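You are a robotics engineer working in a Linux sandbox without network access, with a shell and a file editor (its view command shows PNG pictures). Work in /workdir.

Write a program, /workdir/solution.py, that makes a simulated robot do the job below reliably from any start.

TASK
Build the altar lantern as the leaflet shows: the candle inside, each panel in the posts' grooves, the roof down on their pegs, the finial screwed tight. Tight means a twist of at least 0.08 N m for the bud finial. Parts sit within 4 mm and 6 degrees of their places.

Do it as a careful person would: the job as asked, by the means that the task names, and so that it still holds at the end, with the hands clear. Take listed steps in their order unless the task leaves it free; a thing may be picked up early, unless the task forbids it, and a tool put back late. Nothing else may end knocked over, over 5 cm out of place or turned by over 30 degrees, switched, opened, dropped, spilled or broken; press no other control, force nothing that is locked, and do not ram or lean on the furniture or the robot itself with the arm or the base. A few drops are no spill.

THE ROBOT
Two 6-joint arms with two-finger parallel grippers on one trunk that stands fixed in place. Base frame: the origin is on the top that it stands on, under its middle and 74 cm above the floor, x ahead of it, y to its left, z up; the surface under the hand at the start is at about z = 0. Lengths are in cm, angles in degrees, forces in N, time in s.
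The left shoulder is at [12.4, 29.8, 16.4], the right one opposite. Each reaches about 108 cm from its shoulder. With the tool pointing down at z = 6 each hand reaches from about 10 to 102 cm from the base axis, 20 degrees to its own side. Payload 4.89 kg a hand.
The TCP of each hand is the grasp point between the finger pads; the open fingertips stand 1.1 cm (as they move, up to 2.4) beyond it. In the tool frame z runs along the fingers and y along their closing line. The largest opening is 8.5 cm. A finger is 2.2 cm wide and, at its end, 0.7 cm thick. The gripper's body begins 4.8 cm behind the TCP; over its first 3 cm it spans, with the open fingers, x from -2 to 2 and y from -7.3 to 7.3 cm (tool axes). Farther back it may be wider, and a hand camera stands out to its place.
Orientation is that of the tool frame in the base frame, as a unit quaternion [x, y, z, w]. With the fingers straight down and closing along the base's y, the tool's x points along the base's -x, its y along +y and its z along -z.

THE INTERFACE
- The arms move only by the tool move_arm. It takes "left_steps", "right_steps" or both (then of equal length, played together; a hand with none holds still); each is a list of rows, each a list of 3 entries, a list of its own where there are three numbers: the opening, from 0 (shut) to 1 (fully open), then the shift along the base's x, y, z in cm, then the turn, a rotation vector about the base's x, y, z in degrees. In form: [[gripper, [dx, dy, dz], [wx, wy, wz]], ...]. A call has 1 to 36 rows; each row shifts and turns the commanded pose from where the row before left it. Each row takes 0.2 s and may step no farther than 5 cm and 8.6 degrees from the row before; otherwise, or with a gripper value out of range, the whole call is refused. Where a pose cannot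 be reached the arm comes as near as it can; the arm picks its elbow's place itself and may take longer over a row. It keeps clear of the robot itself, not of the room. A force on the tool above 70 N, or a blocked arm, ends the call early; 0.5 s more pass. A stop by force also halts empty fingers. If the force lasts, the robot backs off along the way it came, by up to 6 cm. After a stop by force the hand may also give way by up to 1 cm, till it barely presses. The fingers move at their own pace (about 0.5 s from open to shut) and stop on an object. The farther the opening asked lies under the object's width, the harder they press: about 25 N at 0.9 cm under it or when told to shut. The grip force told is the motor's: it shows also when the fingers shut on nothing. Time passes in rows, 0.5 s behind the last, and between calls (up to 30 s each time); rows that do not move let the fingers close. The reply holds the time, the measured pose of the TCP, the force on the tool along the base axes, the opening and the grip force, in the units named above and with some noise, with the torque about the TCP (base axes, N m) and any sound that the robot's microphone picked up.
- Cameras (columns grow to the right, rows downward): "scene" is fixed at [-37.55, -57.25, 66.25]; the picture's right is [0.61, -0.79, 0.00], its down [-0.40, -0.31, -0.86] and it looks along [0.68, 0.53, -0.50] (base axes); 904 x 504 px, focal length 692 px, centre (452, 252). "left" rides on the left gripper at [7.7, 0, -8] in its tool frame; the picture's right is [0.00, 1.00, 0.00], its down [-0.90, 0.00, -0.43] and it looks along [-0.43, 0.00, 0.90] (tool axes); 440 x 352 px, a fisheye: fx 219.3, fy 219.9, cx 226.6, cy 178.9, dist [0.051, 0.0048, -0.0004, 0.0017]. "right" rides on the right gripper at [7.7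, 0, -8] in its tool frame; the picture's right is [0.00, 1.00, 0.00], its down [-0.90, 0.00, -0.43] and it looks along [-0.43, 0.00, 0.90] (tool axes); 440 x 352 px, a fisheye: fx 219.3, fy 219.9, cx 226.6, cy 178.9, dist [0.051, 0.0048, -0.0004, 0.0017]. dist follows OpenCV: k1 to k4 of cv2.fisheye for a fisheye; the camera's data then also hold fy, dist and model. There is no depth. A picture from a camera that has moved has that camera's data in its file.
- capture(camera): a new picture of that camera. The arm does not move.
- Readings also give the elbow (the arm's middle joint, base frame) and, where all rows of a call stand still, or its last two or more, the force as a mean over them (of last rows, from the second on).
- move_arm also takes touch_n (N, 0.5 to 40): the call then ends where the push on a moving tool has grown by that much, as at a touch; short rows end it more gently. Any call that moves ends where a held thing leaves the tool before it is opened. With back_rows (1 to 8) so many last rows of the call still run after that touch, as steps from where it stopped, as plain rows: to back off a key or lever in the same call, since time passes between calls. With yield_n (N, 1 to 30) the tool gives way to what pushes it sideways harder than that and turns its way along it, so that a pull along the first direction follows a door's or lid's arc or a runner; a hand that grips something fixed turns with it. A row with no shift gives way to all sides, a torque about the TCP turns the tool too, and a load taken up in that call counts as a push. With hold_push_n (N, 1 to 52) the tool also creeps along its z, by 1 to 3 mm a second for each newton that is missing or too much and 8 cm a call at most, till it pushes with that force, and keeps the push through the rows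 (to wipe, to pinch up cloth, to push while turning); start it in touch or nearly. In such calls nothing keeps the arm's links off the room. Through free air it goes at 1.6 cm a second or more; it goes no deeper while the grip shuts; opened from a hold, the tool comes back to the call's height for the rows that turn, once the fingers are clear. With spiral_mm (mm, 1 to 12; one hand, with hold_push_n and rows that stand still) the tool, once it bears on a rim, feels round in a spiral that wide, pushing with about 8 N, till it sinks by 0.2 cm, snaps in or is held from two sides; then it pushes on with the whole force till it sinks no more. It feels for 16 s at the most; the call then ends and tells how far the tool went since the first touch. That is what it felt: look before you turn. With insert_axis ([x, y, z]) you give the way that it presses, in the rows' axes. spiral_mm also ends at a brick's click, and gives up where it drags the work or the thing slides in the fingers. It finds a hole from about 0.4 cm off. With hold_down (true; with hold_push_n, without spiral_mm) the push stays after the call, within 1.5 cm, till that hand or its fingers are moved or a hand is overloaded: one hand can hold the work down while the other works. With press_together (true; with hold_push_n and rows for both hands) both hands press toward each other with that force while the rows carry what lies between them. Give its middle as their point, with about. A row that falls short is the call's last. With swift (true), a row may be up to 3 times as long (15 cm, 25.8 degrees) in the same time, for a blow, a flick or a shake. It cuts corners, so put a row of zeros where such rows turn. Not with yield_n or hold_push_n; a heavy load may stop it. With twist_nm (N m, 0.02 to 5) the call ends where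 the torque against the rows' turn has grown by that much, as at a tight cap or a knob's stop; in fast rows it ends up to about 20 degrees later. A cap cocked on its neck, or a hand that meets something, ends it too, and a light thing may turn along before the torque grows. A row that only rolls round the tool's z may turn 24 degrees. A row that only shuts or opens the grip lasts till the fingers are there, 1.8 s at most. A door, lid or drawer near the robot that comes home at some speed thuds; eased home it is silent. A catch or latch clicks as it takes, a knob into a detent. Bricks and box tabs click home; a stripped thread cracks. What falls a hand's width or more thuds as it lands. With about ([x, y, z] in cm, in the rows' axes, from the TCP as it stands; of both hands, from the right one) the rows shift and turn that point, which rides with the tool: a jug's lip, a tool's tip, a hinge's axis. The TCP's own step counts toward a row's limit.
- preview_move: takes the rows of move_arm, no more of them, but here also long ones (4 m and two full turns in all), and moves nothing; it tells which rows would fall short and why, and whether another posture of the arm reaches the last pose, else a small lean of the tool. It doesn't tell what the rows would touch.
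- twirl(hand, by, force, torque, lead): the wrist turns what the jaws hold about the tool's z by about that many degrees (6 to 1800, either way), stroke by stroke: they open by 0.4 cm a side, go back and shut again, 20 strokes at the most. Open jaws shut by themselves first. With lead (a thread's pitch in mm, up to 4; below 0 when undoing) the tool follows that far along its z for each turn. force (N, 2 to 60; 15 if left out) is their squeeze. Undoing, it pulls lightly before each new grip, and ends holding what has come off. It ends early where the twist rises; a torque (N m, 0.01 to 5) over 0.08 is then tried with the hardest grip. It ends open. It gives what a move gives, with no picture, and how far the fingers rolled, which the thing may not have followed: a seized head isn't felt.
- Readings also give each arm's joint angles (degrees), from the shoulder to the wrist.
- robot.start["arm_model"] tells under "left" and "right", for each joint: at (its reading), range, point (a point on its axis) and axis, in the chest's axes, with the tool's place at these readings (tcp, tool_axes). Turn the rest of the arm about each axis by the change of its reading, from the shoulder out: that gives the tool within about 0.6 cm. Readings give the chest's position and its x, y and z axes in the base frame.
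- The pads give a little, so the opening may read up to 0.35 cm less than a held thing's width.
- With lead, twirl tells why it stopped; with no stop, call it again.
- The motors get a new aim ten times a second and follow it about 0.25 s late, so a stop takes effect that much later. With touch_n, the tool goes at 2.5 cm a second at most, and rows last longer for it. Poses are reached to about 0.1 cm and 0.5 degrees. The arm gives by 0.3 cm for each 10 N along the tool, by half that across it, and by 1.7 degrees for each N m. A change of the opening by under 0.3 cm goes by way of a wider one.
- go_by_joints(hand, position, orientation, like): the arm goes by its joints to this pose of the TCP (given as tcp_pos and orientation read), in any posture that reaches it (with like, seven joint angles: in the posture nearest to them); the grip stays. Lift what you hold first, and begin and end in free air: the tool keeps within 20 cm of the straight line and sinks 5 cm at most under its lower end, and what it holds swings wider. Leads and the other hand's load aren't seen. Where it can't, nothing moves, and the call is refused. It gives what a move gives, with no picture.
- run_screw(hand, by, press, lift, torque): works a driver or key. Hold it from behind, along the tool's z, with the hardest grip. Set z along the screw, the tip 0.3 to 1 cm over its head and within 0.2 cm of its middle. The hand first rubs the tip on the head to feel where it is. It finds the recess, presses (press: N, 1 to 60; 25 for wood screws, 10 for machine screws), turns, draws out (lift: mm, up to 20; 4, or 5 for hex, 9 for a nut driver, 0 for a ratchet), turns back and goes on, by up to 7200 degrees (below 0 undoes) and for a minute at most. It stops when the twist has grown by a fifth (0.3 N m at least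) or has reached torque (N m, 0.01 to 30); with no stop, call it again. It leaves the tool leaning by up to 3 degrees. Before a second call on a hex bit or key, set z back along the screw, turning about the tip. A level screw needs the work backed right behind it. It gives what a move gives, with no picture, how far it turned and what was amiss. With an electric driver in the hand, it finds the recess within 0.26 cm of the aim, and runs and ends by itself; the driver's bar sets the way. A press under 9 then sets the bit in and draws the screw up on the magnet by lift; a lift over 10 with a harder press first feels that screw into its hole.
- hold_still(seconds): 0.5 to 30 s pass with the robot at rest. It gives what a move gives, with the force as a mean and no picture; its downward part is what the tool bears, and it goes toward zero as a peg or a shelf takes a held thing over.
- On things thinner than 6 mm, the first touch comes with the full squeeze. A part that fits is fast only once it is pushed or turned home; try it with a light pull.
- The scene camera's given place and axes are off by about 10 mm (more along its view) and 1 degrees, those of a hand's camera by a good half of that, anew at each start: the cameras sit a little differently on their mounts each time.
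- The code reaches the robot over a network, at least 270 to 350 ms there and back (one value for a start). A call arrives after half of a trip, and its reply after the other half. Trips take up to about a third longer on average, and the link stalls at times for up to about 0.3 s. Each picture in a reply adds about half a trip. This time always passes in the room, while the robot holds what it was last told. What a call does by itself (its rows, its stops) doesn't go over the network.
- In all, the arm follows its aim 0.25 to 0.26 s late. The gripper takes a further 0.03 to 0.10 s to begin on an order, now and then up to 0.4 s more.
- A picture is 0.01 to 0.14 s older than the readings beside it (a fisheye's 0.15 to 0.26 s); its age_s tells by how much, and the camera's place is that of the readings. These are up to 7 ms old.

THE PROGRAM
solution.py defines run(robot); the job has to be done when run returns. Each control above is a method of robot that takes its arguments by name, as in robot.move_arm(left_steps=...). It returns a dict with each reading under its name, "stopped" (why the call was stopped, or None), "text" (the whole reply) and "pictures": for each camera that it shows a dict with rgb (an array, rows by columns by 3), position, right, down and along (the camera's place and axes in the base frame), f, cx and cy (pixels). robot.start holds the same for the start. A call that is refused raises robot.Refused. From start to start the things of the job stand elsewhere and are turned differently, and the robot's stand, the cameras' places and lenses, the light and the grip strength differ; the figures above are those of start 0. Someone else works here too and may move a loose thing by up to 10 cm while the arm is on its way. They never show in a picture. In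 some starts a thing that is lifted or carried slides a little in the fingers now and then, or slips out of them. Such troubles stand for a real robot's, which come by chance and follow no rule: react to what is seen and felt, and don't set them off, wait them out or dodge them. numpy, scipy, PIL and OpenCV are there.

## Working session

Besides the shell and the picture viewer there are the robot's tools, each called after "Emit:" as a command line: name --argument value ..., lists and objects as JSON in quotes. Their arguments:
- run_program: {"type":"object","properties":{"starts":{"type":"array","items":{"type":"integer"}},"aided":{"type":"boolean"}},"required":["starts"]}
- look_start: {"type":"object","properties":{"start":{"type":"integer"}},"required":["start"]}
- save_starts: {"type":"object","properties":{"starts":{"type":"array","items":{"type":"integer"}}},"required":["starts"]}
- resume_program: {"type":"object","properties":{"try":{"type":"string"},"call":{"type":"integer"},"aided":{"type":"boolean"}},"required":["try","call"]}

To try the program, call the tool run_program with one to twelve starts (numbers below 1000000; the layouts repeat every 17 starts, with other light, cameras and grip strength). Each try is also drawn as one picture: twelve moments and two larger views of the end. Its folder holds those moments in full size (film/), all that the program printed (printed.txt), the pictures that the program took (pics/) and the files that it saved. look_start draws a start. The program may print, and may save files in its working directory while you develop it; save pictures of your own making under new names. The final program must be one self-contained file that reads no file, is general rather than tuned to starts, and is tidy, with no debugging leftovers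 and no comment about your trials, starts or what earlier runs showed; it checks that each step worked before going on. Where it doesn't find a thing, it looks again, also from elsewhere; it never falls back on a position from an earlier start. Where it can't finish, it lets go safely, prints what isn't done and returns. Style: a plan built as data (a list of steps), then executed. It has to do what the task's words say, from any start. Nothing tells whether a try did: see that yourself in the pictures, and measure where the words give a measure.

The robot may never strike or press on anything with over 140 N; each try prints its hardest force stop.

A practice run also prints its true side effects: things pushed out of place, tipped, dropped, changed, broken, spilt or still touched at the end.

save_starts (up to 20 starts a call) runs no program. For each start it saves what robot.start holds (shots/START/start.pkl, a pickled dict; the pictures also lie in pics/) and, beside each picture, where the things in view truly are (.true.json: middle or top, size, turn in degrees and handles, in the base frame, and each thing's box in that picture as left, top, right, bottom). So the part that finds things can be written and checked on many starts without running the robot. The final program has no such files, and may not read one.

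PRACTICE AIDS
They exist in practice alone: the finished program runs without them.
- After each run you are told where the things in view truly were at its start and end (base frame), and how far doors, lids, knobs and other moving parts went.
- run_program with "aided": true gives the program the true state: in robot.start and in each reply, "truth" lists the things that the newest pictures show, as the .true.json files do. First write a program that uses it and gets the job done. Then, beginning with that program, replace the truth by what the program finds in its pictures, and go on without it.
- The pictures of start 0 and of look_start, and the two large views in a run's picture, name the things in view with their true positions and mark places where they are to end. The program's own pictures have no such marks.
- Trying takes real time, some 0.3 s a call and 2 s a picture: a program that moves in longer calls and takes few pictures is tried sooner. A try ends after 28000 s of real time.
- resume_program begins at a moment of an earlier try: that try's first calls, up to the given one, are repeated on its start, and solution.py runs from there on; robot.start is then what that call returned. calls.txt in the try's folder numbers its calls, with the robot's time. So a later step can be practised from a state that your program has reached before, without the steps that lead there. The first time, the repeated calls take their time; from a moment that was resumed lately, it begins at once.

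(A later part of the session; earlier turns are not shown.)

```bash
cd /workdir; cat src/c_shapes.py src/d_sight.py
```

```text
# ---------------------------------------------------------------- the kit's shapes

def polygon(corners):
    return heading(np.arange(corners) * 360.0 / corners)[:, :2]


def segment(first, last, inner):
    """An outline of an arc of the unit circle, closed through a point on the x axis."""
    return np.vstack([heading(np.linspace(first, last, 7))[:, :2], [inner, 0]])


def rectangle(length, width):
    return np.array([[1, -1], [1, 1], [-1, 1], [-1, -1]]) * [length / 2, width / 2]


class Solid:
    """A convex body: an outline scaled at each of its levels (z, scale), with points along its edges."""

    def __init__(self, paint, outline, levels, at=np.eye(4), weight=1.0, fewest=4):
        self.paint, self.weight = paint, weight
        rings = apply(at, [np.c_[outline * scale, np.full(len(outline), z)] for z, scale in levels])
        after = np.roll(rings, -1, axis=1)
        sides = unit(np.cross(after[:-1] - rings[:-1], rings[1:] - rings[:-1]))
        normals = np.vstack([-at[:3, 2], sides.reshape(-1, 3), at[:3, 2]])
        anchors = np.vstack([rings[0, 0], rings[:-1].reshape(-1, 3), rings[-1, 0]])
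        self.planes = np.c_[normals, -np.sum(normals * anchors, 1)]
        self.corners = rings.reshape(-1, 3)
        self.centre = self.corners.mean(0)
        self.radius = np.linalg.norm(self.corners - self.centre, axis=1).max()
        faces = np.concatenate([np.broadcast_to(normals[0], sides[:1].shape), sides,
                                np.broadcast_to(normals[-1], sides[:1].shape)])
        level = np.concatenate([rings, after, faces[:-1], faces[1:]], -1)
        rising = np.concatenate([rings[:-1], rings[1:], sides, np.roll(sides, 1, axis=1)], -1)
        marks = []
        for a, b, first, second in np.vstack([level.reshape(-1, 12), rising.reshape(-1, 12)]).reshape(-1, 4, 3):
            length = np.linalg.norm(b - a)
            if length > 0.08:
                count = max(int(length / 0.3), fewest if len(outline) == 4 and length > 0.4 else 1)
                marks += [[a + (b - a) * (k + 0.5) / count, (b - a) / length, first, second] for k in range(count)]
        self.marks = np.array(marks)


ROUND, HEXAGON = polygon(24), polygon(6)
BASE_TOP, POST_CIRCLE = 3.2, 6.6
TENON, POST_TOP, POST_LENGTH = 2.0, 12.0, 13.0
PANEL_HEIGHT, PANEL_THICKNESS = 10.0, 0.52
KNOB_TOP, STUD_TOP = 5.2, 6.3

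SHAPES = {
    'base': [Solid('walnut', HEXAGON, [(1.0, 8.55), (3.0, 8.65), (BASE_TOP, 8.45)]),
             Solid('brass', ROUND, [(3.5, 2.5), (3.8, 2.5)], weight=0),
             Solid('walnut', ROUND, [(BASE_TOP, 2.05), (3.81, 2.05)], weight=0),
             *[Solid('hollow', rectangle(0.78, 1.18), [(3.1, 1), (BASE_TOP + 0.005, 1)],
                     upright(*POST_CIRCLE * heading(a)[:2], 0, a), weight=3) for a in range(0, 360, 60)]],
    'candle': [Solid('wax', ROUND, [(0.1, 1.88), (4.2, 1.92)]),
               Solid('gilt', polygon(8), [(4.2, 0.3), (5.0, 0.45), (6.2, 0.05)], weight=0)],
    'post': [*[Solid('ebony', segment(*arc), [(TENON, 1), (POST_TOP, 1)])
               for arc in ((0, 103, 0.34), (-103, 0, 0.34), (135, 225, -0.32))],
             *[Solid('hollow', outline, [(TENON + 0.1, 1), (POST_TOP - 0.1, 1)], weight=0)
               for outline in (0.99 * segment(103, 105, 0.3), 0.99 * segment(-105, -103, 0.3), 0.7 * polygon(12))],
             Solid('ebony', rectangle(0.8, 1.2), [(0, 0.8), (0.15, 1), (TENON, 1)]),
             Solid('ebony', polygon(8), [(POST_TOP - 0.2, 0.36), (12.55, 0.36), (POST_LENGTH, 0.14)])],
    'panel': [Solid('gilt', rectangle(5.76, PANEL_THICKNESS), [(0, 1), (PANEL_HEIGHT, 1)], fewest=10)],
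    'roof': [Solid('red', HEXAGON, [(1.05, 9.5), (1.45, 9.55), (3.6, 1.6)]),
             Solid('walnut', ROUND, [(3.55, 1.72), (KNOB_TOP, 1.62)]),
             Solid('brass', polygon(8), [(KNOB_TOP, 0.25), (STUD_TOP, 0.25)], weight=0)],
    'finial': [Solid('brass', ROUND, [(0.1, 1.33), (1.0, 1.35), (1.4, 1.2)]),
               Solid('brass', ROUND, [(1.4, 1.2), (2.1, 1.31), (3.0, 0.93), (4.1, 0.05)])],
    'post rack': [Solid('pine', rectangle(8.8, 14.0), [(0, 1), (2.4, 1)])],
    'panel rack': [Solid('pine', rectangle(7.6, 18.6), [(0, 1), (2.2, 1)])],
}


def finger_solids(opening):
    """The fingers and their links as the hand's camera sees them, in the tool frame."""
    y, z = opening / 2, fingertip(opening)
    boxes = [(2.3, y, y + 1.3, z - 4.0, z + 0.1), (3.0, y + 0.1, y + 2.2, z - 6.0, z - 2.2),
             (4.0, y + 0.1, y + 3.8, z - 7.0, z - 4.2), (4.0, 0.9, 7.3, -9.0, z - 6.0)]
    return [Solid('robot', rectangle(length, far - near), [(low, 1), (high, 1)], upright(0, sign * (near + far) / 2))
            for length, near, far, low, high in boxes for sign in (-1, 1)]


class Part:
    """A rigid thing, placed in the frame of what carries it."""

    def __init__(self, kind, local, carrier=None, solids=None):
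        self.kind, self.local, self.carrier = kind, local, carrier
        self.solids = SHAPES[kind] if solids is None else solids

    @property
    def pose(self):
        return self.local if self.carrier is None else self.carrier.pose @ self.local

    @property
    def root(self):
        return self if self.carrier is None else self.carrier.root

    @property
    def corners(self):
        return np.vstack([solid.corners for solid in self.solids if solid.weight])

    @property
    def middle(self):
        return (self.corners[:, 2].min() + self.corners[:, 2].max()) / 2 * UP

    @property
    def leans(self):
        return self.pose[2, 2] < 0.985

    @property
    def lies(self):
        return self.pose[2, 2] < 0.75

    def rides_on(self, other):
        return self is other or (self.carrier is not None and self.carrier.rides_on(other))

    def hand_over(self, carrier):
        self.local = self.pose if carrier is None else np.linalg.inv(carrier.pose) @ self.pose
        self.carrier = carrier


def outline(parts, cell=1.0):
    """A point for each cell of space that the edges of some parts pass through."""
    points = np.vstack([np.zeros((0, 3))] + [apply(part.pose, solid.marks[:, 0]) for part in parts for solid in part.solids])
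    points = points[np.argsort(-points[:, 2])]
    return points[np.unique(np.floor(points / cell), axis=0, return_index=True)[1]]


def columns_of(parts):
    """Columns (x, y, top) under the edges of some parts."""
    points = outline(parts)
    points = points[np.argsort(-points[:, 2])]
    return points[np.unique(np.floor(points[:, :2]), axis=0, return_index=True)[1]]


# ---------------------------------------------------------------- seeing

# Colours (from above, from the side) as multiples of the bench's red, green and blue.
PAINTS = {
    'walnut': [(1.16, 0.67, 0.69), (0.54, 0.27, 0.21)],
    'ebony': [(1.31, 0.83, 0.92), (0.59, 0.29, 0.22)],
    'hollow': [(0.26, 0.11, 0.09), (0.23, 0.09, 0.05)],
    'pine': [(1.6, 1.04, 0.94), (0.93, 0.61, 0.52)],
    'gilt': [(2.0, 1.21, 0.83), (1.15, 0.64, 0.36)],
    'brass': [(1.25, 0.76, 0.21), (0.9, 0.59, 0.16)],
    'red': [(1.82, 0.81, 0.7), (1.0, 0.42, 0.3)],
    'wax': [(2.5, 1.9, 2.0), (0.98, 0.77, 0.67)],
    'robot': [(np.nan,) * 3, (np.nan,) * 3],
}


def cast(eye, rays, parts):
    """How far rays from the eye go among these parts, and the colour that they meet."""
    depth = eye[2] / np.maximum(-rays[:, 2], 1e-3)
    colour = np.ones_like(rays)
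    for part in parts:
        pose = part.pose
        origin, ways = (eye - pose[:3, 3]) @ pose[:3, :3], rays @ pose[:3, :3]
        for solid in part.solids:
            to = solid.centre - origin
            near = np.flatnonzero(to @ to - (ways @ to) ** 2 < solid.radius ** 2)
            if len(near):
                slope = ways[near] @ solid.planes[:, :3].T + 1e-12
                reach = -(solid.planes @ [*origin, 1]) / slope
                entry = np.where(slope < 0, reach, -np.inf)
                first = entry.max(1)
                hit = (first > 0) & (first < np.where(slope > 0, reach, np.inf).min(1)) & (first < depth[near])
                upward = solid.planes[entry[hit].argmax(1), :3] @ pose[2, :3] > 0.6
                depth[near[hit]] = first[hit]
                colour[near[hit]] = np.where(upward[:, None], *PAINTS[solid.paint])
    return depth, colour


class View:
    """One picture of a hand's camera, with its colours as multiples of the bench's."""

    def __init__(self, picture, tool, mount, opening, arms):
        rgb = picture['rgb'].astype(np.float32)
        red, green, blue = np.moveaxis(cv2.blur(rgb, (3, 3)), 2, 0)
        bench = (green > 1.12 * red) & (green > 1.05 * blue) & (green > 40)
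        self.rgb = rgb / np.median(rgb[bench] if bench.sum() > 500 else rgb.reshape(-1, 3), 0).clip(1)
        self.focal = np.array([picture['f'], picture['fy']])
        self.middle = np.array([picture['cx'], picture['cy']])
        self.dist = picture['dist']
        self.given, self.mount, self.arms = tool @ CAMERA, mount, arms
        self.blinds = [Part('fingers', tool, solids=finger_solids(opening))]
        self.free = None

    @property
    def pose(self):
        return self.given @ self.mount.local

    def project(self, points):
        pose = self.pose
        q = (points - pose[:3, 3]) @ pose[:3, :3]
        off = np.maximum(np.hypot(q[..., :1], q[..., 1:2]), 1e-9)
        angle = np.arctan2(off, q[..., 2:])
        return self.middle + self.focal * angle * np.polyval([*self.dist[::-1], 1], angle ** 2) * q[..., :2] / off

    def shows(self, pixels, margin=3):
        inside = (pixels > margin) & (pixels < np.array(self.rgb.shape[1::-1]) - 1 - margin)
        return inside.all(-1) & (np.linalg.norm(pixels - self.middle, axis=-1) < 238 - margin)

    def sample(self, image, pixels):
        pixels = pixels.astype(np.float32)
        return cv2.remap(image, pixels[..., 0], pixels[..., 1], cv2.INTER_CUBIC, borderMode=cv2.BORDER_REPLICATE)

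    def rays(self, pixels):
        flat = (pixels - self.middle) / self.focal
        off = angle = np.maximum(np.linalg.norm(flat, axis=-1, keepdims=True), 1e-9)
        for _ in range(4):
            angle = off / np.polyval([*self.dist[::-1], 1], angle ** 2)
        return np.concatenate([flat / off * np.sin(angle), np.cos(angle)], -1) @ self.pose[:3, :3].T

    def clear(self, pixels):
        """Whether the robot leaves the sight free at these pixels."""
        if self.free is None:
            grid = np.stack(np.meshgrid(*[np.arange(2, size, 4.0) for size in self.rgb.shape[1::-1]]), -1)
            eye, rays = self.pose[:3, 3], self.rays(grid).reshape(-1, 3)
            hidden = np.isnan(cast(eye, rays, self.blinds)[1][:, 0]) | self.behind_arms(eye + 200 * rays)
            self.free = (~hidden).reshape(grid.shape[:2]).astype(np.float32)
        return self.sample(self.free, pixels / 4 - 0.5) > 0.5

    def behind_arms(self, points):
        eye = self.pose[:3, 3]
        to = self.arms[:, :3] - eye
        along = unit(points - eye) @ to.T
        return ((np.sum(to * to, 1) - along ** 2 < self.arms[:, 3] ** 2) & (along > 0)
                & (along < np.linalg.norm(points - eye, axis=1)[:, None])).any(1)


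class Edges:
    """The edges that some parts should show in a view, and the colour steps that are there across them."""

    STEP = 0.5

    def __init__(self, view, parts, scene, reach):
        self.view, self.parts = view, parts
        eye = view.pose[:3, 3]
        marks, owner, weight, crease = [], [], [], []
        for index, part in enumerate(parts):
            origin = apply(np.linalg.inv(part.pose), eye)
            for solid in part.solids:
                facing = np.einsum('nfk,nk->nf', solid.marks[:, 2:], origin - solid.marks[:, 0]) > 0
                sharp = np.sum(solid.marks[:, 2] * solid.marks[:, 3], 1) < 0.6
                drawn = ((facing[:, 0] != facing[:, 1]) | (facing.all(1) & sharp)) & (solid.weight > 0)
                marks.append(solid.marks[drawn, :2])
                crease += [*facing.all(1)[drawn]]
                owner += [index] * drawn.sum()
                weight += [solid.weight] * drawn.sum()
        marks, self.owner, self.weight = np.vstack(marks), np.array(owner), np.array(weight, float)
        self.local = marks[:, 0]
        points, along = self.points(), np.einsum('nij,nj->ni', self.poses()[:, :3, :3], marks[:, 1])
        rays, distance = unit(points - eye), np.linalg.norm(points - eye, axis=1)
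        aside = unit(np.cross(rays, along)) * 0.7 / view.focal[0]
        depth, colour = cast(eye, unit(np.vstack([rays, rays + aside, rays - aside])), [*scene, *view.blinds])
        _, ahead, behind = np.split(colour, 3)
        self.pixels = view.project(points)
        run = view.project(points + 0.1 * along) - self.pixels
        self.normals = unit(run[:, ::-1] * [-1, 1])
        self.normals *= np.sign(np.sum(self.normals * (view.project(points + aside) - self.pixels), 1))[:, None]
        # Shadows change brightness but not hue, so a step in brightness counts only where it is large.
        step, shade = ahead - behind, unit(ahead + behind)
        brighter = np.sum(step * shade, 1, keepdims=True)
        heeded = 0.25 * np.clip(np.abs(brighter) / np.linalg.norm(ahead + behind, axis=1, keepdims=True) * 8 - 1, 0, 1)
        probe = step - (1 - heeded) * brighter * shade
        contrast = np.nan_to_num(np.sum(step * probe, 1) / np.sum((ahead + behind) ** 2, 1))
        self.weight *= np.minimum(np.linalg.norm(run, axis=1) * 1.5, 1)
        keep = ((depth[:len(points)] > distance - 0.08) & (contrast > 0.004) & view.shows(self.pixels)
                & ~view.behind_arms(points))
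        for name in ('local', 'owner', 'weight', 'pixels', 'normals'):
            setattr(self, name, getattr(self, name)[keep])
        self.offsets = np.arange(-reach, reach + 0.1, self.STEP)
        self.steps = np.zeros((0, len(self.offsets)))
        if keep.any():
            probe = (probe / np.sum(step * probe, 1, keepdims=True).clip(1e-6))[keep]
            line = self.pixels[:, None] + self.offsets[:, None] * self.normals[:, None]
            tangent = self.normals[:, None, ::-1] * [-1, 1]
            colours = sum(view.sample(view.rgb, line + k * tangent) for k in (-1, 0, 1)) / 3
            self.steps = gaussian_filter1d(np.einsum('nsk,nk->ns', colours, probe), 1.3, order=1, mode='nearest') / self.STEP
            # In the hand's shade a top may be darker than its sides.
            shaded = (np.array(crease) & (distance < 14))[keep]
            self.steps[shaded] = np.abs(self.steps[shaded])

    def poses(self):
        return np.array([part.pose for part in self.parts])[self.owner]

    def points(self):
        poses = self.poses()
        return np.einsum('nij,nj->ni', poses[:, :3, :3], self.local) + poses[:, :3, 3]

    def shifts(self):
        """How far the edges now lie from where they were first drawn, across themselves."""
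        return np.sum((self.view.project(self.points()) - self.pixels) * self.normals, 1)

    def support(self, shifts):
        """How well the picture bears out each of several sets of shifts."""
        strength = self.steps.clip(0) / (self.steps.clip(0) + 0.12)
        index = np.rint((shifts - self.offsets[0]) / self.STEP).astype(int).clip(0, len(self.offsets) - 1)
        return strength[np.arange(len(strength)), index] @ self.weight

    def lock(self, shifts):
        """Ties each edge to the colour step nearest to these shifts."""
        before, here, after = self.steps[:, :-2], self.steps[:, 1:-1], self.steps[:, 2:]
        merit = np.where((here > before) & (here >= after), here, 0) * np.exp(-(self.offsets[1:-1] - shifts[:, None]) ** 2 / 4)
        at = np.arange(len(here)), merit.argmax(1)
        bend = np.minimum(before[at] - 2 * here[at] + after[at], -1e-9)
        self.found = self.offsets[1:-1][at[1]] + self.STEP * (0.5 * (before[at] - after[at]) / bend).clip(-1, 1)
        self.trust = self.weight * (merit[at] > 1e-4) * (here[at] / 0.12).clip(0, 1) ** 2

    def agreement(self):
        """The weight of the edges that the picture shows where they now lie, and of them all."""
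        return (np.sqrt(self.trust * self.weight) * (np.abs(self.found - self.shifts()) < 1.2)).sum(), self.weight.sum()


class Play:
    """How far some parts may be off: likely shifts and turns, each in a frame that is fixed in its part."""

    def __init__(self, *entries):
        self.entries = [(part, part.local @ pivot, np.linalg.inv(pivot), np.array(spread, float))
                        for part, spread, pivot in entries]
        self.free = np.flatnonzero(np.concatenate([spread for *_, spread in self.entries]))
        self.now = np.zeros(len(self.free))

    def set(self, amounts):
        self.now = amounts
        every = np.zeros((len(self.entries), 6))
        every.flat[self.free] = amounts
        for (part, before, after, spread), amount in zip(self.entries, every):
            part.local = before @ frame(*np.split(amount * spread, 2)) @ after

    def slopes(self, edges):
        """The edges' shifts, and how they change with each amount."""
        now, columns = self.now, []
        for nudge in [*np.eye(len(now)) * 1e-3, 0]:
            self.set(now + nudge)
            columns.append(np.concatenate([e.shifts() for e in edges]))
        return columns[-1], (np.array(columns[:-1]) - columns[-1]).T / 1e-3

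    def hunt(self, edges):
        """Locks the edges of one view at the best of many trial poses."""
        shifts, slopes = self.slopes([edges])
        chance = np.random.default_rng(0)
        best = np.zeros((1, len(self.now)))
        for width, count in ((1.2, 3000), (0.3, 1000), (0.1, 600), (0.03, 400)):
            trials = np.vstack([best, best[chance.integers(len(best), size=count)] + chance.normal(0, width, (count, len(self.now)))])
            merit = edges.support(shifts + trials @ slopes.T) * np.exp(-0.01 * np.sum(trials ** 2, 1))
            best = trials[np.argsort(-merit)[:count // 200]]
        edges.lock(shifts + slopes @ best[0])
        return best[0]

    def solve(self, edges, widths):
        """Fits the amounts to locked edges, heeding less and less those that lie far off."""
        found, trust = np.concatenate([e.found for e in edges]), np.concatenate([e.trust for e in edges])
        for width in widths:
            shifts, slopes = self.slopes(edges)
            change = np.zeros_like(self.now)
            for _ in range(5):
                heed = trust / (1 + ((found - shifts - slopes @ change) / width) ** 2) ** 2
                change = np.linalg.solve(slopes.T @ (heed[:, None] * slopes) + np.eye(len(change)),
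                                         slopes.T @ (heed * (found - shifts)) - self.now)
            self.set(self.now + change)


def refine(views, parts, scene, play, rounds=2):
    """Fits poses that are nearly right to the edges in some views; tells what share of them agrees, and of how many."""
    for _ in range(rounds):
        edges = [Edges(view, parts, scene, 5) for view in views]
        for e in edges:
            e.lock(np.zeros(len(e.weight)))
        play.solve(edges, (2.0, 1.0))
    agreed, total = np.sum([e.agreement() for e in edges], 0)
    return agreed / max(total, 1), total


def track(view, parts, scene, play, reach=16):
    """Fits poses that may be off by some pixels to the edges in one view."""
    edges = Edges(view, parts, scene, reach)
    if len(edges.weight):
        play.set(play.hunt(edges))
    return refine([view], parts, scene, play)
```

```bash
cd /workdir; cat src/e_survey.py src/f_bench.py
```

```text
# ---------------------------------------------------------------- finding things on the bench

def tones(rgb):
    """Two hues and the brightness of colours, as logarithms."""
    red, green, blue = np.moveaxis(np.log(np.asarray(rgb, np.float32) + 0.03), -1, 0)
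    return np.stack([red - green, blue - green, green], -1)


def likeness(rgb, paint):
    """For each pixel, from 0 to 1, how much it looks like a paint or like the bench."""
    seen = tones(cv2.GaussianBlur(rgb, (0, 0), 0.7))
    if paint == 'bench':
        return np.clip((0.16 - seen[..., 0]) / 0.06, 0, 1) * (np.abs(seen[..., 1]) < 0.2) * (seen[..., 2] > -1.2)
    spread = np.array([0.1, 0.45 if paint in ('brass', 'gilt') else 0.14, 0.6], np.float32)
    return np.max([np.exp(-0.5 * np.sum(((seen - tone) / spread) ** 2, -1)) for tone in tones(PAINTS[paint])], 0)


class Survey:
    """Level slices of the space over the bench, as several views show it."""

    def __init__(self, views, cell):
        self.views, self.cell = views, cell
        self.grid = np.stack(np.meshgrid(np.arange(-12, 72, cell), np.arange(-66, 66, cell), indexing='ij'), -1)
        self.images, self.sights, self.slices = {}, {}, {}

    def sight(self, z):
        """Where each view has the cells of a slice, and whether it sees them."""
        if z not in self.sights:
            points = np.dstack([self.grid, np.full(self.grid.shape[:2], z)])
            pixels = [view.project(points).astype(np.float32) for view in self.views]
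            self.sights[z] = pixels, np.array([view.shows(p) & view.clear(p) for view, p in zip(self.views, pixels)])
        return self.sights[z]

    def slice(self, z, paint):
        """How much of a paint the cells show; for the bench, how surely some view looks through them."""
        if paint not in self.images:
            self.images[paint] = [likeness(view.rgb, paint).astype(np.float32) for view in self.views]
        if (z, paint) not in self.slices:
            pixels, seen = self.sight(z)
            values = seen * np.array([view.sample(image, p) for view, image, p in zip(self.views, self.images[paint], pixels)])
            self.slices[z, paint] = values.max(0).clip(0, 1) if paint == 'bench' else values.sum(0) / seen.sum(0).clip(2)
        return self.slices[z, paint]

    def candidates(self, parts, levels, yaws, taken):
        """The places (score, pose) off some columns where a group of parts, led by its first, fits best."""
        span = np.arange(-13, 13.1, self.cell)
        window = np.stack(np.meshgrid(span, span, indexing='ij'), -1)
        scores = []
        for yaw in yaws:
            place = upright(0, 0, 0, yaw) @ np.linalg.inv(parts[0].pose)
            painted, free = [], []
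            for z in levels:
                points = np.dstack([window, np.full(window.shape[:2], z), np.ones(window.shape[:2])])
                gaps = {}
                for part in parts:
                    local = points @ np.linalg.inv(place @ part.pose).T
                    for solid in part.solids:
                        if solid.weight and solid.paint != 'hollow' and solid.corners[:, 2].min() < local[0, 0, 2] < solid.corners[:, 2].max():
                            gaps[solid.paint] = np.minimum(gaps.get(solid.paint, np.inf), (local @ solid.planes[1:-1].T).max(-1))
                for paint, gap in gaps.items():
                    painted.append(self.mean_under(self.slice(z, paint), gap < 0.05))
                gap = np.min(list(gaps.values()), 0)
                free.append(self.mean_under(self.slice(z, 'bench'), (gap > 0.9) & (gap < 2.2)))
                free.append(1 - self.mean_under(self.slice(z, 'bench'), gap < -0.2 + 0.3 * (gap.min() > -0.4)))
            scores.append(np.sqrt(np.prod(painted, 0).clip(0) ** (1 / len(painted))) * np.mean(free, 0) ** 2)
        best, turn = np.max(scores, 0), np.argmax(scores, 0)
        best[self.footprint(taken)] = 0
        found = []
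        while len(found) < 3 and best.max() > max([0.2] + [0.8 * score for score, _ in found]):
            cell = np.unravel_index(best.argmax(), best.shape)
            found.append((best[cell], upright(*self.grid[cell], 0, yaws[turn[cell]])))
            best[np.linalg.norm(self.grid - self.grid[cell], axis=-1) < 5] = 0
        return found

    @staticmethod
    def mean_under(values, mask):
        return cv2.filter2D(values.astype(np.float32), -1, mask.astype(np.float32) / mask.sum(), borderType=cv2.BORDER_CONSTANT)

    def footprint(self, columns):
        """The cells under and between some columns."""
        return binary_fill_holes(cKDTree(columns[:, :2]).query(self.grid)[0] < 1.6)

    def clutter(self, known, feet):
        """Columns (x, y, top) for what stands on the bench besides known columns and the robot, and for the wall."""
        x = self.grid[..., 0]
        other = ~self.footprint(known) & (cKDTree(feet).query(self.grid)[0] > 11) & (x > 2)
        top, standing = np.zeros(x.shape, np.float32), other
        for z in range(1, 31, 2):
            filled = standing & (self.slice(z, 'bench') < 0.5) & (self.sight(z)[1].sum(0) >= 2)
            filled = binary_opening(filled, np.ones((2, 2)))
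            top[filled] = z + 2
            standing = binary_dilation(filled, np.ones((3, 3))) & other
        # No view passes close before the leaflet, which leans back; it rises no steeper than this.
        for row in range(1, len(top)):
            top[row] = np.minimum(top[row], top[row - 1] + 2.5 * self.cell + 1.5 * (top[row - 1] == 0))
        wall = x[(self.slice(1, 'bench') > 0.5).sum(1) > 8].max()
        top[x >= wall] = 90
        outer = top > cv2.erode(top, np.ones((3, 3)))
        return np.c_[self.grid[outer], top[outer]]


class Traces:
    """Where some views show a paint that the known parts and the clutter do not account for."""

    def __init__(self, views, paint, scene, clutter):
        self.views, self.images = views, []
        clutter = np.vstack([clutter * [1, 1, share] for share in np.linspace(0, 1, 12)])
        for view in views:
            size = view.rgb.shape[1::-1]
            rays = view.rays(np.stack(np.meshgrid(*[np.arange(0.5, side, 2) for side in size]), -1))
            depth, colour = cast(view.pose[:3, 3], rays.reshape(-1, 3), scene)
            known = cv2.dilate(likeness(colour.reshape(rays.shape), paint) ** 0.25, np.ones((3, 3)))
            shown = np.sqrt(likeness(view.rgb, paint)) * (1 - 0.7 * cv2.resize(known, size))
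            depth = cv2.resize(depth.reshape(known.shape).clip(0, 200), size)
            for pixel in view.project(clutter[clutter[:, 2] < 30]).astype(int).tolist():
                cv2.circle(depth, pixel, 4, 0, -1)
            self.images.append(np.dstack([shown, depth]).astype(np.float32))

    def at(self, points):
        """From 0 to 1, how well the views agree that the paint is at each of a table of points."""
        total, count = 0, 0
        for view, image in zip(self.views, self.images):
            pixels = view.project(points)
            shown, depth = np.moveaxis(view.sample(image, pixels), -1, 0)
            seen = view.shows(pixels) & view.clear(pixels) & (depth > np.linalg.norm(points - view.pose[:3, 3], axis=-1) - 0.5)
            total, count = total + seen * np.log(shown.clip(0.05, 1)), count + seen
        return np.exp((total - 0.7) / (count + 0.5)) * (count > 1)

    def peaks(self, cells):
        """Up to three points, over some cells (x, y) of the bench, round which there is most of the paint."""
        points = np.stack([np.c_[cells, np.full(len(cells), z)] for z in (0.5, 1.5, 3, 4.5, 7, 10)], 1)
        values = self.at(points) ** 3
        points, values = points[values > 0.1], values[values > 0.1]
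        found = []
        while len(found) < 3 and len(points):
            near = cdist(points, points) < 3
            core = near[np.argmax(near @ values)]
            found.append(np.average(points[core], 0, values[core]))
            far = np.linalg.norm(points - found[-1], axis=1) > 7
            points, values = points[far], values[far]
        return found

    def fill(self, part, peak):
        """The pose near a peak in which a part best lies within the paint."""
        chance = np.random.default_rng(0)
        body = chance.permutation(outline([Part(part.kind, OWN)], 0.8) - part.middle)[:40] * 0.9
        turns, places = Rotation.random(60, chance), np.tile(peak, (60, 1))
        for shift, turn in ((1.5, 90), (1, 20), (0.6, 10), (0.3, 5), (0.15, 2.5)):
            parents = np.arange(3000) % len(places)
            turns = Rotation.from_rotvec(chance.normal(0, turn, (3000, 3)), degrees=True) * turns[parents]
            places = places[parents] + chance.normal(0, shift, (3000, 3))
            points = np.einsum('nij,mj->nmi', turns.as_matrix(), body)
            places[:, 2] = np.maximum(places[:, 2], -points[..., 2].min(1))
            best = np.argsort(0.01 * places[:, 2] - self.at(points + places[:, None]).mean(1))[:60]
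            turns, places = turns[best], places[best]
        return frame(places[0], turns[0].as_rotvec(degrees=True)) @ frame(-part.middle)


# ---------------------------------------------------------------- the bench

# For each thing: the slices in which it is looked for, and the turn after which it looks the same from afar.
SEARCHES = {'base': ((2,), 60), 'roof': ((2,), 60), 'post rack': ((2, 5, 10), 180), 'panel rack': ((2, 5, 10), 180),
            'candle': ((2, 4), 0), 'finial': ((1.2, 2), 0)}
SLOTS = {'post': [(x, y, 0.5) for x in (-2.3, 2.3) for y in (-4.5, 0, 4.5)],
         'panel': [(0, y, 0.4) for y in (-7.5, -4.5, -1.5, 1.5, 4.5, 7.5)]}
STATIONS = [(25, 45, 80), (18, 38, 170), (15, 10, 190), (42, 8, -70), (42, 25, 10)]
NO_LOAD = np.zeros((0, 4))


def stations(side):
    """Points from which to look over the left (1) or the right (-1) half of the bench."""
    return [(x, side * y, side * yaw) for x, y, yaw in STATIONS]


def level_play(thing, shift, turn, rise=0, tilt=0):
    """The play of a thing about its middle, in level axes; a lying post may also roll."""
    pivot = np.linalg.inv(thing.pose) @ upright(*apply(thing.pose, thing.middle), bearing(thing.pose[:3, 2]))
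    return thing, (shift, shift, rise, 8 if thing.kind == 'post' and thing.lies else tilt, tilt, turn), pivot


class Bench:
    """What the robot knows of its bench: where things are, and how its arms get about."""

    def __init__(self, robot):
        self.robot = robot
        self.arms = [Arm(robot, side) for side in ('right', 'left')]
        self.things = {kind: Part(kind, np.eye(4)) for kind in SEARCHES}
        self.parts = [*self.things.values()]
        self.parts += [Part(kind, frame(slot), self.things[f'{kind} rack']) for kind in SLOTS for slot in SLOTS[kind]]
        self.missing = [*self.things.values()]
        self.clutter, self.cells = np.zeros((0, 3)), np.zeros((0, 2))
        self.leans = []
        self.active = None

    def other(self, arm):
        return self.arms[arm is self.arms[0]]

    def group(self, root):
        return [part for part in self.parts if part.rides_on(root)]

    def scene(self, *left_out):
        """The parts whose places are known, without those on some roots."""
        return [part for part in self.parts if not any(part.rides_on(root) for root in [*left_out, *self.missing])]

    def columns(self, *left_out):
        return np.vstack([self.clutter, columns_of(self.scene(*left_out, *[arm.hand for arm in self.arms]))])

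    # Getting about.

    def surroundings(self, arm, *left_out):
        other = self.other(arm)
        return Obstacles(self.columns(*left_out), np.vstack([MAST, other.spheres(other.pose)]))

    def sweep(self, arm, swing):
        """The poses by which the tucked arm swings toward a bearing, as far as they are clear."""
        start = float(arm.swing(arm.pose)[0])
        poses = [arm.in_plane(angle, 27, 52) for angle in np.linspace(start, swing, int(abs(swing - start) / 6) + 2)]
        scene = Obstacles(self.columns(), MAST), arm.width, arm.load
        return [poses[0], *itertools.takewhile(lambda pose: arm.clearance(pose, *scene) > 0.8, poses[1:])]

    def parking(self, arm):
        return self.sweep(arm, arm.inward * 110)

    def make_way(self, arm):
        """Parks the other arm behind the trunk."""
        other = self.other(arm)
        poses = self.parking(other)
        if np.linalg.norm(poses[-1][:3] - other.pose[:3]) > 2:
            self.travel(other, poses[0])
            other.follow(poses)
        self.active = arm

    def way(self, arm, goal):
        """The best way to a pose, from the parking place too: (clearance, poses)."""
        lead = [arm.pose]
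        if arm.inward * arm.swing(arm.pose)[0] > 80 and arm.pose[2] > 50:
            lead = self.sweep(arm, arm.inward * np.clip(arm.inward * arm.swing(goal)[0], 0, 60))
        room, poses = arm.route(lead[-1], goal, self.surroundings(arm), max(arm.width, arm.grip), arm.load)
        return room, poses if poses is None else np.vstack([*lead[1:], poses])

    def travel(self, arm, goal):
        room, poses = self.way(arm, goal)
        log('travel', arm.side, np.array(goal), 'room %.1f' % room)
        if room < 0.5:
            raise Trouble(f'the {arm.side} arm has no clear way')
        arm.follow(poses)

    # Looking.

    def look(self, arm):
        """Takes a picture; the camera's given axes are finer than the arm's reading, but lean by a steady amount."""
        picture = self.robot.capture(camera=arm.side)['pictures'][arm.side]
        tool = arm.tool.copy()
        axes = Rotation.from_matrix(np.transpose([picture[name] for name in ('right', 'down', 'along')]))
        tool[:3, :3] = axes.as_matrix() @ CAMERA[:3, :3].T
        self.leans.append(turn_between(tool, arm.tool))
        tool[:3, :3] = frame(turn=np.median(self.leans, 0))[:3, :3] @ tool[:3, :3]
        arm.hand.local = tool
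        root, middle, _, _ = arm.shape(arm.pose, arm.width, NO_LOAD)
        other = self.other(arm)
        view = View(picture, tool, arm.mount, arm.width, np.vstack([MAST, root[0], middle[0, :-8], other.spheres(other.pose)]))
        keep(self, arm, view, picture)
        return view

    def look_at(self, arm, target, distance, yaws, aside=0.0):
        """A view of a point from the first of these sides that can be reached, or None."""
        for yaw in yaws:
            camera = tool_frames(tool_pose(ORIGIN, yaw)) @ CAMERA
            room, poses = self.way(arm, tool_pose(target - apply(camera, (aside, 0, distance)), yaw))
            if room > 1.5 and not arm.refuses(poses):
                arm.follow(poses)
                return self.look(arm)
        return None

    def look_round(self, arm, stations, distance):
        """Views of points on the bench, each (x, y, yaw) from about that side."""
        views = [self.look_at(arm, np.array([x, y, 0]), distance, yaw + np.array([0, 30, -30, 60, -60])) for x, y, yaw in stations]
        return [view for view in views if view]

    def sight(self, view, thing):
        """Follows a thing, with all that it carries, in a view; tells False if the view shows it gone."""
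        before = thing.local
        share, amount = track(view, self.group(thing), self.scene(), Play(level_play(thing, 0.25, 1.5)))
        log('sight', thing.kind, '%.2f %.0f' % (share, amount), six(np.linalg.inv(before) @ thing.local))
        if share < 0.55 or amount < 15:
            thing.local = before
        return share >= 0.55 or amount < 15

    def fit(self, thing, views, *play):
        """Fits a roughly placed thing to the views that show it best; tells what share of its edges agrees."""
        group, scene = self.group(thing), self.scene() + self.group(thing)
        shown = [Edges(view, group, scene, 1).weight.sum() for view in views]
        best = [views[index] for index in np.argsort(shown)[::-1][:4]]
        track(best[0], group, scene, Play(level_play(thing, *play)))
        return refine(best, group, scene, Play(level_play(thing, *play)), 3)[0]

    def candidates(self, survey, thing):
        levels, period = SEARCHES[thing.kind]
        return survey.candidates(self.group(thing), levels, np.arange(0, max(period, 1), 6) - period / 2, columns_of(self.scene()))

    def sketch(self, views):
        """Places the large things roughly, by their colours and shapes alone."""
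        survey = Survey(views, 0.5)
        for thing in [thing for thing in self.missing if SEARCHES[thing.kind][1]]:
            for score, pose in self.candidates(survey, thing)[:1]:
                log('sketch', thing.kind, round(float(score), 2), np.r_[pose[:2, 3], bearing(pose[:3, 0])])
                if score > 0.4:
                    thing.local = pose
                    self.missing.remove(thing)

    def find(self, views):
        """Places those missing things whose colours and edges the views show."""
        survey = Survey(views, 0.5)
        for thing in [thing for thing in self.missing if thing.kind in SEARCHES]:
            trials = []
            for score, pose in self.candidates(survey, thing):
                for flip in (0, 180) if thing.kind == 'post rack' else (0,):
                    thing.local = pose @ upright(0, 0, 0, flip)
                    trials.append((score, self.fit(thing, views, 0.7, 5), thing.local))
            log('find', thing.kind, [(round(float(a), 2), round(float(b), 2), np.r_[c[:2, 3], bearing(c[:3, 0])]) for a, b, c in trials])
            trials = [trial for trial in trials if trial[1] > 0.6]
            if trials:
                thing.local = max(trials, key=lambda trial: trial[0] * trial[1])[2]
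                self.missing.remove(thing)

    def map_clutter(self, views):
        feet = [arm.foot[:2] for arm in self.arms] + [MAST[0, :2]]
        survey, known = Survey(views, 1.0), columns_of(self.scene())
        self.clutter = survey.clutter(known, feet)
        self.cells = survey.grid[binary_erosion((survey.slice(1, 'bench') > 0.5) | survey.footprint(known), iterations=2)]

    def calibrate(self, arm):
        """Learns how an arm's camera sits on its mount from views of the base; returns them."""
        base = self.things['base']
        top = apply(base.pose, BASE_TOP * UP)
        swing = arm.swing(tool_pose(top, 0))[0]
        views = [self.look_at(arm, top, distance, swing + roll + np.array([0, 20, -20, 40, -40]), aside)
                 for roll, distance, aside in ((-150, 25, 0), (-90, 32, 9), (-30, 25, 0), (30, 32, -9), (90, 25, 0), (150, 32, 9))]
        views = [view for view in views if view]
        scene, edges = self.scene(), []
        for view in views:
            edges.append(Edges(view, [base], scene, 24))
            play = Play((base, (0.8, 0.8, 0.6, 0, 0, 2.5), OWN))
            play.hunt(edges[-1])
            play.set(0 * play.now)
        if len(views) >= 3:
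            play = Play((arm.mount, (0.6, 0.6, 0.8, 0.6, 0.6, 0.6), OWN), level_play(base, 1, 3))
            play.solve(edges, (20, 8, 3, 1.5))
            q = refine(views, [base], scene, play)
            log('calibrate', arm.side, len(views), q, play.now, np.r_[base.pose[:2, 3], bearing(base.pose[:3, 0])])
            if q[0] > 0.8:
                return views
        raise Trouble(f'the {arm.side} camera could not be set by the base')

    def explore(self):
        """Finds the kit and whatever else stands about, and sets both cameras; returns the views taken."""
        views = []
        for arm in self.arms:
            swing = float(arm.swing(arm.pose)[0])
            arm.follow([raised(arm.pose, 38 - arm.pose[2])])
            for roll, out in ((-135, 40), (-45, 45), (45, 34), (135, 42)):
                arm.follow(arm.leg(arm.unwound(arm.pose), arm.in_plane(swing, out, 44, arm.inward * roll)))
                views.append(self.look(arm))
        self.sketch(views)
        self.map_clutter(views)
        for arm in self.arms:
            self.make_way(arm)
            views += self.look_round(arm, stations(-arm.inward), 55)
            if self.things['base'] in self.missing:
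                views += self.look_round(arm, stations(arm.inward), 55)
                self.sketch(views)
            views += self.calibrate(arm)
        self.missing = [*self.things.values()]
        self.find(views)
        self.map_clutter(views)
        return views
```

```bash
cd /workdir; cat src/f_find.py src/h_plan.py src/x_dev.py src/y_run.py src/z_dev.py
```

```text
# ---------------------------------------------------------------- finding what was moved or dropped

# A seat is a place on something (None: the bench), and how far over it the part first meets its rim.
Seat = namedtuple('Seat', 'onto local entry')
LOOSE = ('candle', 'roof', 'finial')


def place_of(seat, spin=0):
    return (OWN if seat.onto is None else seat.onto.pose) @ seat.local @ upright(0, 0, 0, spin)


def turned(part, pose, turn):
    """A pose of a part after a turn about its middle, in its own axes."""
    return pose @ frame(part.middle, turn) @ frame(-part.middle)


def on_bench(part, pose):
    """The same pose, raised or lowered until the part touches the bench."""
    return frame(-apply(pose, part.corners)[:, 2].min() * UP) @ pose


def lookalikes(part, pose):
    """Poses in which a part fills about the same space."""
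    if part.kind in ('candle', 'finial'):
        here = frame(apply(pose, part.middle) - part.middle)
        return [on_bench(part, turned(part, here, turn)) for turn in (ORIGIN, *90 * heading(np.arange(0, 360, 30)))]
    spins = {'post': range(0, 360, 30), 'roof': (0, 20, 40), 'panel': (0,)}[part.kind]
    ends = [pose] if part.kind == 'panel' else [pose, turned(part, pose, (0, 180, 0))]
    return [turned(part, end, spin * UP) for end in ends for spin in spins]


def at_rest(part):
    """The pose near its own in which a part stands or lies flat on the bench, or None."""
    up = part.pose[2, :3]
    rest = UP if not part.lies else np.sign(up) * [0, 1, 0] if part.kind == 'panel' else unit(up * [1, 1, 0])
    pose = on_bench(part, turned(part, part.pose, np.degrees(np.cross(rest, up))))
    off = np.linalg.norm(apply(pose, part.corners) - apply(part.pose, part.corners), axis=1).max()
    return pose if off < 0.6 and up @ rest > 0.95 else None


class Finder(Bench):
    """Looks for things that are not where they were."""

    def __init__(self, robot):
        super().__init__(robot)
        self.seats = {part: [Seat(part.carrier, part.local, part.carrier.corners[:, 2].max() - part.local[2, 3])]
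                      if part.carrier else [] for part in self.parts}

    def seat_of(self, part):
        entries = [seat.entry for seat in self.seats[part] if seat.onto and seat.onto is part.carrier]
        return Seat(part.carrier, part.local, entries[-1] if entries else 0.3)

    def lose(self, part):
        part.hand_over(None)
        self.missing.append(part)

    def locate(self, part, views):
        """Places a part that has left the hand: on or in a seat that it has been at, or wherever it has fallen."""
        last, trials = part.local, []
        for part.local in map(place_of, self.seats[part]):
            trials.append((self.fit(part, views, 0.1, 2, 0.8, 0.5) + 0.1, part.local))
        log('locate seats', [round(float(t[0]), 2) for t in trials])
        if max(share for share, _ in trials) < 0.85:
            traces = Traces(views, part.solids[0].paint, self.scene(), self.clutter)
            others = [apply(other.pose, other.middle) for other in self.scene()]
            for peak in traces.peaks(self.cells):
                for part.local in lookalikes(part, traces.fill(part, peak)):
                    share, rest = self.fit(part, views, 0.4, 4, 0.4, 4), at_rest(part)
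                    if rest is not None:
                        part.local = rest
                        share = self.fit(part, views, 0.2, 2) + 0.05
                    if cdist([apply(part.pose, part.middle)], others).min() > 1.5:
                        trials.append((share, part.local))
                log('locate peak', peak, max(t[0] for t in trials))
        share, part.local = max(trials, key=lambda trial: trial[0])
        log('LOCATE', part.kind, round(float(share), 2), apply(part.pose, part.middle), part.pose[:3, 2])
        if share < 0.65:
            part.local = last
            return
        self.missing.remove(part)
        for seat in self.seats[part]:
            off = np.linalg.inv(place_of(seat)) @ part.pose
            if part.carrier is None and np.hypot(*off[:2, 3]) < 0.5 and -0.5 < off[2, 3] < seat.entry and off[2, 2] > 0.995:
                part.carrier, part.local = seat.onto, seat.local @ frame(off[2, 3] * (off[2, 3] > 0.35) * UP)

    def search(self, thing):
        """Looks for a missing thing: round where it was, round its seats, and then all over the bench."""
        spots = []
        for x, y in [place[:2, 3] for place in (thing.pose, *map(place_of, self.seats[thing][::-1]))]:
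            if all(np.hypot(x - spot[0][0], y - spot[0][1]) > 8 for spot in spots):
                spots.append([(x, y, yaw) for yaw in range(-135, 180, 90)])
        views = []
        for spot, distance in [*zip(spots, itertools.repeat(40)), (stations(1) + stations(-1), 48)]:
            views += self.look_round(self.active, spot, distance)
            if views and self.seats[thing]:
                self.locate(thing, views)
            elif views:
                self.find(views)
            if thing not in self.missing:
                return
        raise Trouble(f'the {thing.kind} is not to be found')

    def take_stock(self):
        """Explores the bench, and looks again for what that did not show."""
        views = self.explore()
        for thing in list(self.missing):
            if thing in self.missing:
                self.search(thing)
            self.map_clutter(views)


# ---------------------------------------------------------------- the plan

PANEL_CIRCLE = POST_CIRCLE * np.cos(np.radians(30))
PLAN = [
    Step('candle', Builder.mount, 'candle', 'base', upright(0, 0, BASE_TOP), 0.6),
    *[Step(f'post {n + 1}', Builder.mount, 'post', 'base',
           upright(0, 0, 0, 60 * n) @ upright(POST_CIRCLE, 0, BASE_TOP - TENON), TENON) for n in range(6)],
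    *[Step(f'panel {n + 1}', Builder.mount, 'panel', 'base',
           upright(0, 0, 0, 60 * n + 30) @ upright(PANEL_CIRCLE, 0, BASE_TOP, 90), PANEL_HEIGHT) for n in range(6)],
    Step('roof', Builder.mount, 'roof', 'base', upright(0, 0, 13.25), 1.0),
    Step('finial on its stud', Builder.mount, 'finial', 'roof', upright(0, 0, 5.85), 0.45),
    Step('finial tight', Builder.screw, 'finial', 'roof', upright(0, 0, 5.25), 0),
]

import pickle, time, os
np.set_printoptions(precision=2, suppress=True, linewidth=220)
OUT = []
import builtins
def log(*a):
    with open('log.txt', 'a') as f: builtins.print(*a, file=f)
def dump(): pickle.dump(OUT, open('explore.pkl', 'wb'))
def trace(arm, rows, options):
    r = arm.reply
    extra = [l for l in r['text'].split('\n') if not l.startswith(('t:', 'left_', 'right_', 'chest', 'right joints', 'left joints', 'stopped', 'head pan'))]
    log(f"   [{r['t']:.0f}] {arm.side[0]} {len(rows)}r {options or ''} pose={arm.pose} miss={10 * (arm.tool[:3, 3] - arm.aim[:3, 3])} F={arm.force} w={arm.width} g={r[arm.side + '_gripper_force']}", (r['stopped'] or '')[:150], extra or '')
def truth(r):
    T = {}
    for t in r.get('truth', []): T.setdefault(t['name'], []).append(t)
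    return T

def keep(bench, arm, view, picture):
    view.raw = picture['rgb']; view.index = len(OUT)
    log(f'   look #{len(OUT)}')
    OUT.append(dict(side=arm.side, pic=picture, tool=arm.tool.copy(), width=arm.width, arms=view.arms, mount=arm.mount.local.copy(),
                    truth=arm.reply.get('truth'), clutter=bench.clutter, cells=bench.cells, lost=[bench.parts.index(p) for p in bench.missing], seats=[[(None if s.onto is None else bench.parts.index(s.onto), s.local, s.entry) for s in bench.seats[p]] for p in bench.parts], missing=[p.kind for p in bench.missing],
                    parts=[(p.kind, p.local.copy(), None if p.carrier is None else bench.parts.index(p.carrier) if p.carrier in bench.parts else 'hand') for p in bench.parts]))
def six(T): return np.r_[T[:3, 3], Rotation.from_matrix(T[:3, :3]).as_rotvec(degrees=True)]


def run(robot):
    builder, to_do = Builder(robot), list(PLAN)
    try:
        builder.take_stock()
        while to_do:
            log('STEP', to_do[0].name, 'cpu %.0f' % time.process_time())
            builder.perform(to_do[0])
            to_do.pop(0)
    except (Trouble, robot.Refused) as trouble:
        print(f'Stopped: {trouble}. Not done: {", ".join(step.name for step in to_do)}.')
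        import traceback; log('CRASH', traceback.format_exc())
    with suppress(Trouble, robot.Refused):
        builder.withdraw()

FAULTS = {}
exec(open('/workdir/faults.py').read())
START = int(os.getcwd().split('start')[-1].split('_')[0]) if 'start' in os.getcwd() else -1
PENDING = {k: list(v) for k, v in FAULTS.get(START, {}).items()}
NOW = [None]
def fault(kind):
    todo = PENDING.get(NOW[0])
    if todo and todo[0][0] == kind:
        log('INJECT', NOW[0], todo[0]); return todo.pop(0)[1]
_perform, _lift, _travel = Builder.perform, Builder.lift, Builder.travel
def perform(self, step): NOW[0] = step.name; return _perform(self, step)
def regrip(self, part, grasp, s):
    arm = grasp.arm; arm.set_grip(grasp.how.opening); arm.rise(s); arm.set_grip(grasp.how.shut)
def let_fall(arm):
    grip = arm.grip; arm.set_grip(min(arm.width + 1.0, 8.5)); arm.set_grip(grip); raise Slipped('it slipped out of the fingers')
def lift(self, part, grasp):
    s = fault('slide')
    if s: regrip(self, part, grasp, s)
    s = fault('late slide')
    if s: regrip(self, part, grasp, s); return grasp.arm.rise(LIFT)
    h = fault('fall')
    if h: grasp.arm.rise(h); let_fall(grasp.arm)
    m = fault('miss')
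    if m:
        arm = grasp.arm; arm.rise(m[0]); arm.follow([tool_pose(arm.pose[:3] + m[1] * heading(bearing(self.things['panel rack'].pose[:3, 1])), arm.pose[3]) + [0, 0, 0, 0, m[2], 0]]); let_fall(arm)
    return _lift(self, part, grasp)
def travel(self, arm, goal):
    f = fault('drop') if len(arm.load) else None
    if f is None: return _travel(self, arm, goal)
    room, poses = self.way(arm, goal)
    d = np.linalg.norm(poses[:, :2] - poses[0, :2], axis=1)
    arm.follow(poses[:int(np.argmax(d >= f * d[-1])) + 1]); let_fall(arm)
Builder.perform, Builder.lift, Builder.travel = perform, lift, travel

real_run = run
def run(robot):
    try: real_run(robot)
    except Exception:
        import traceback; log('CRASH', traceback.format_exc())
    finally: dump()
```

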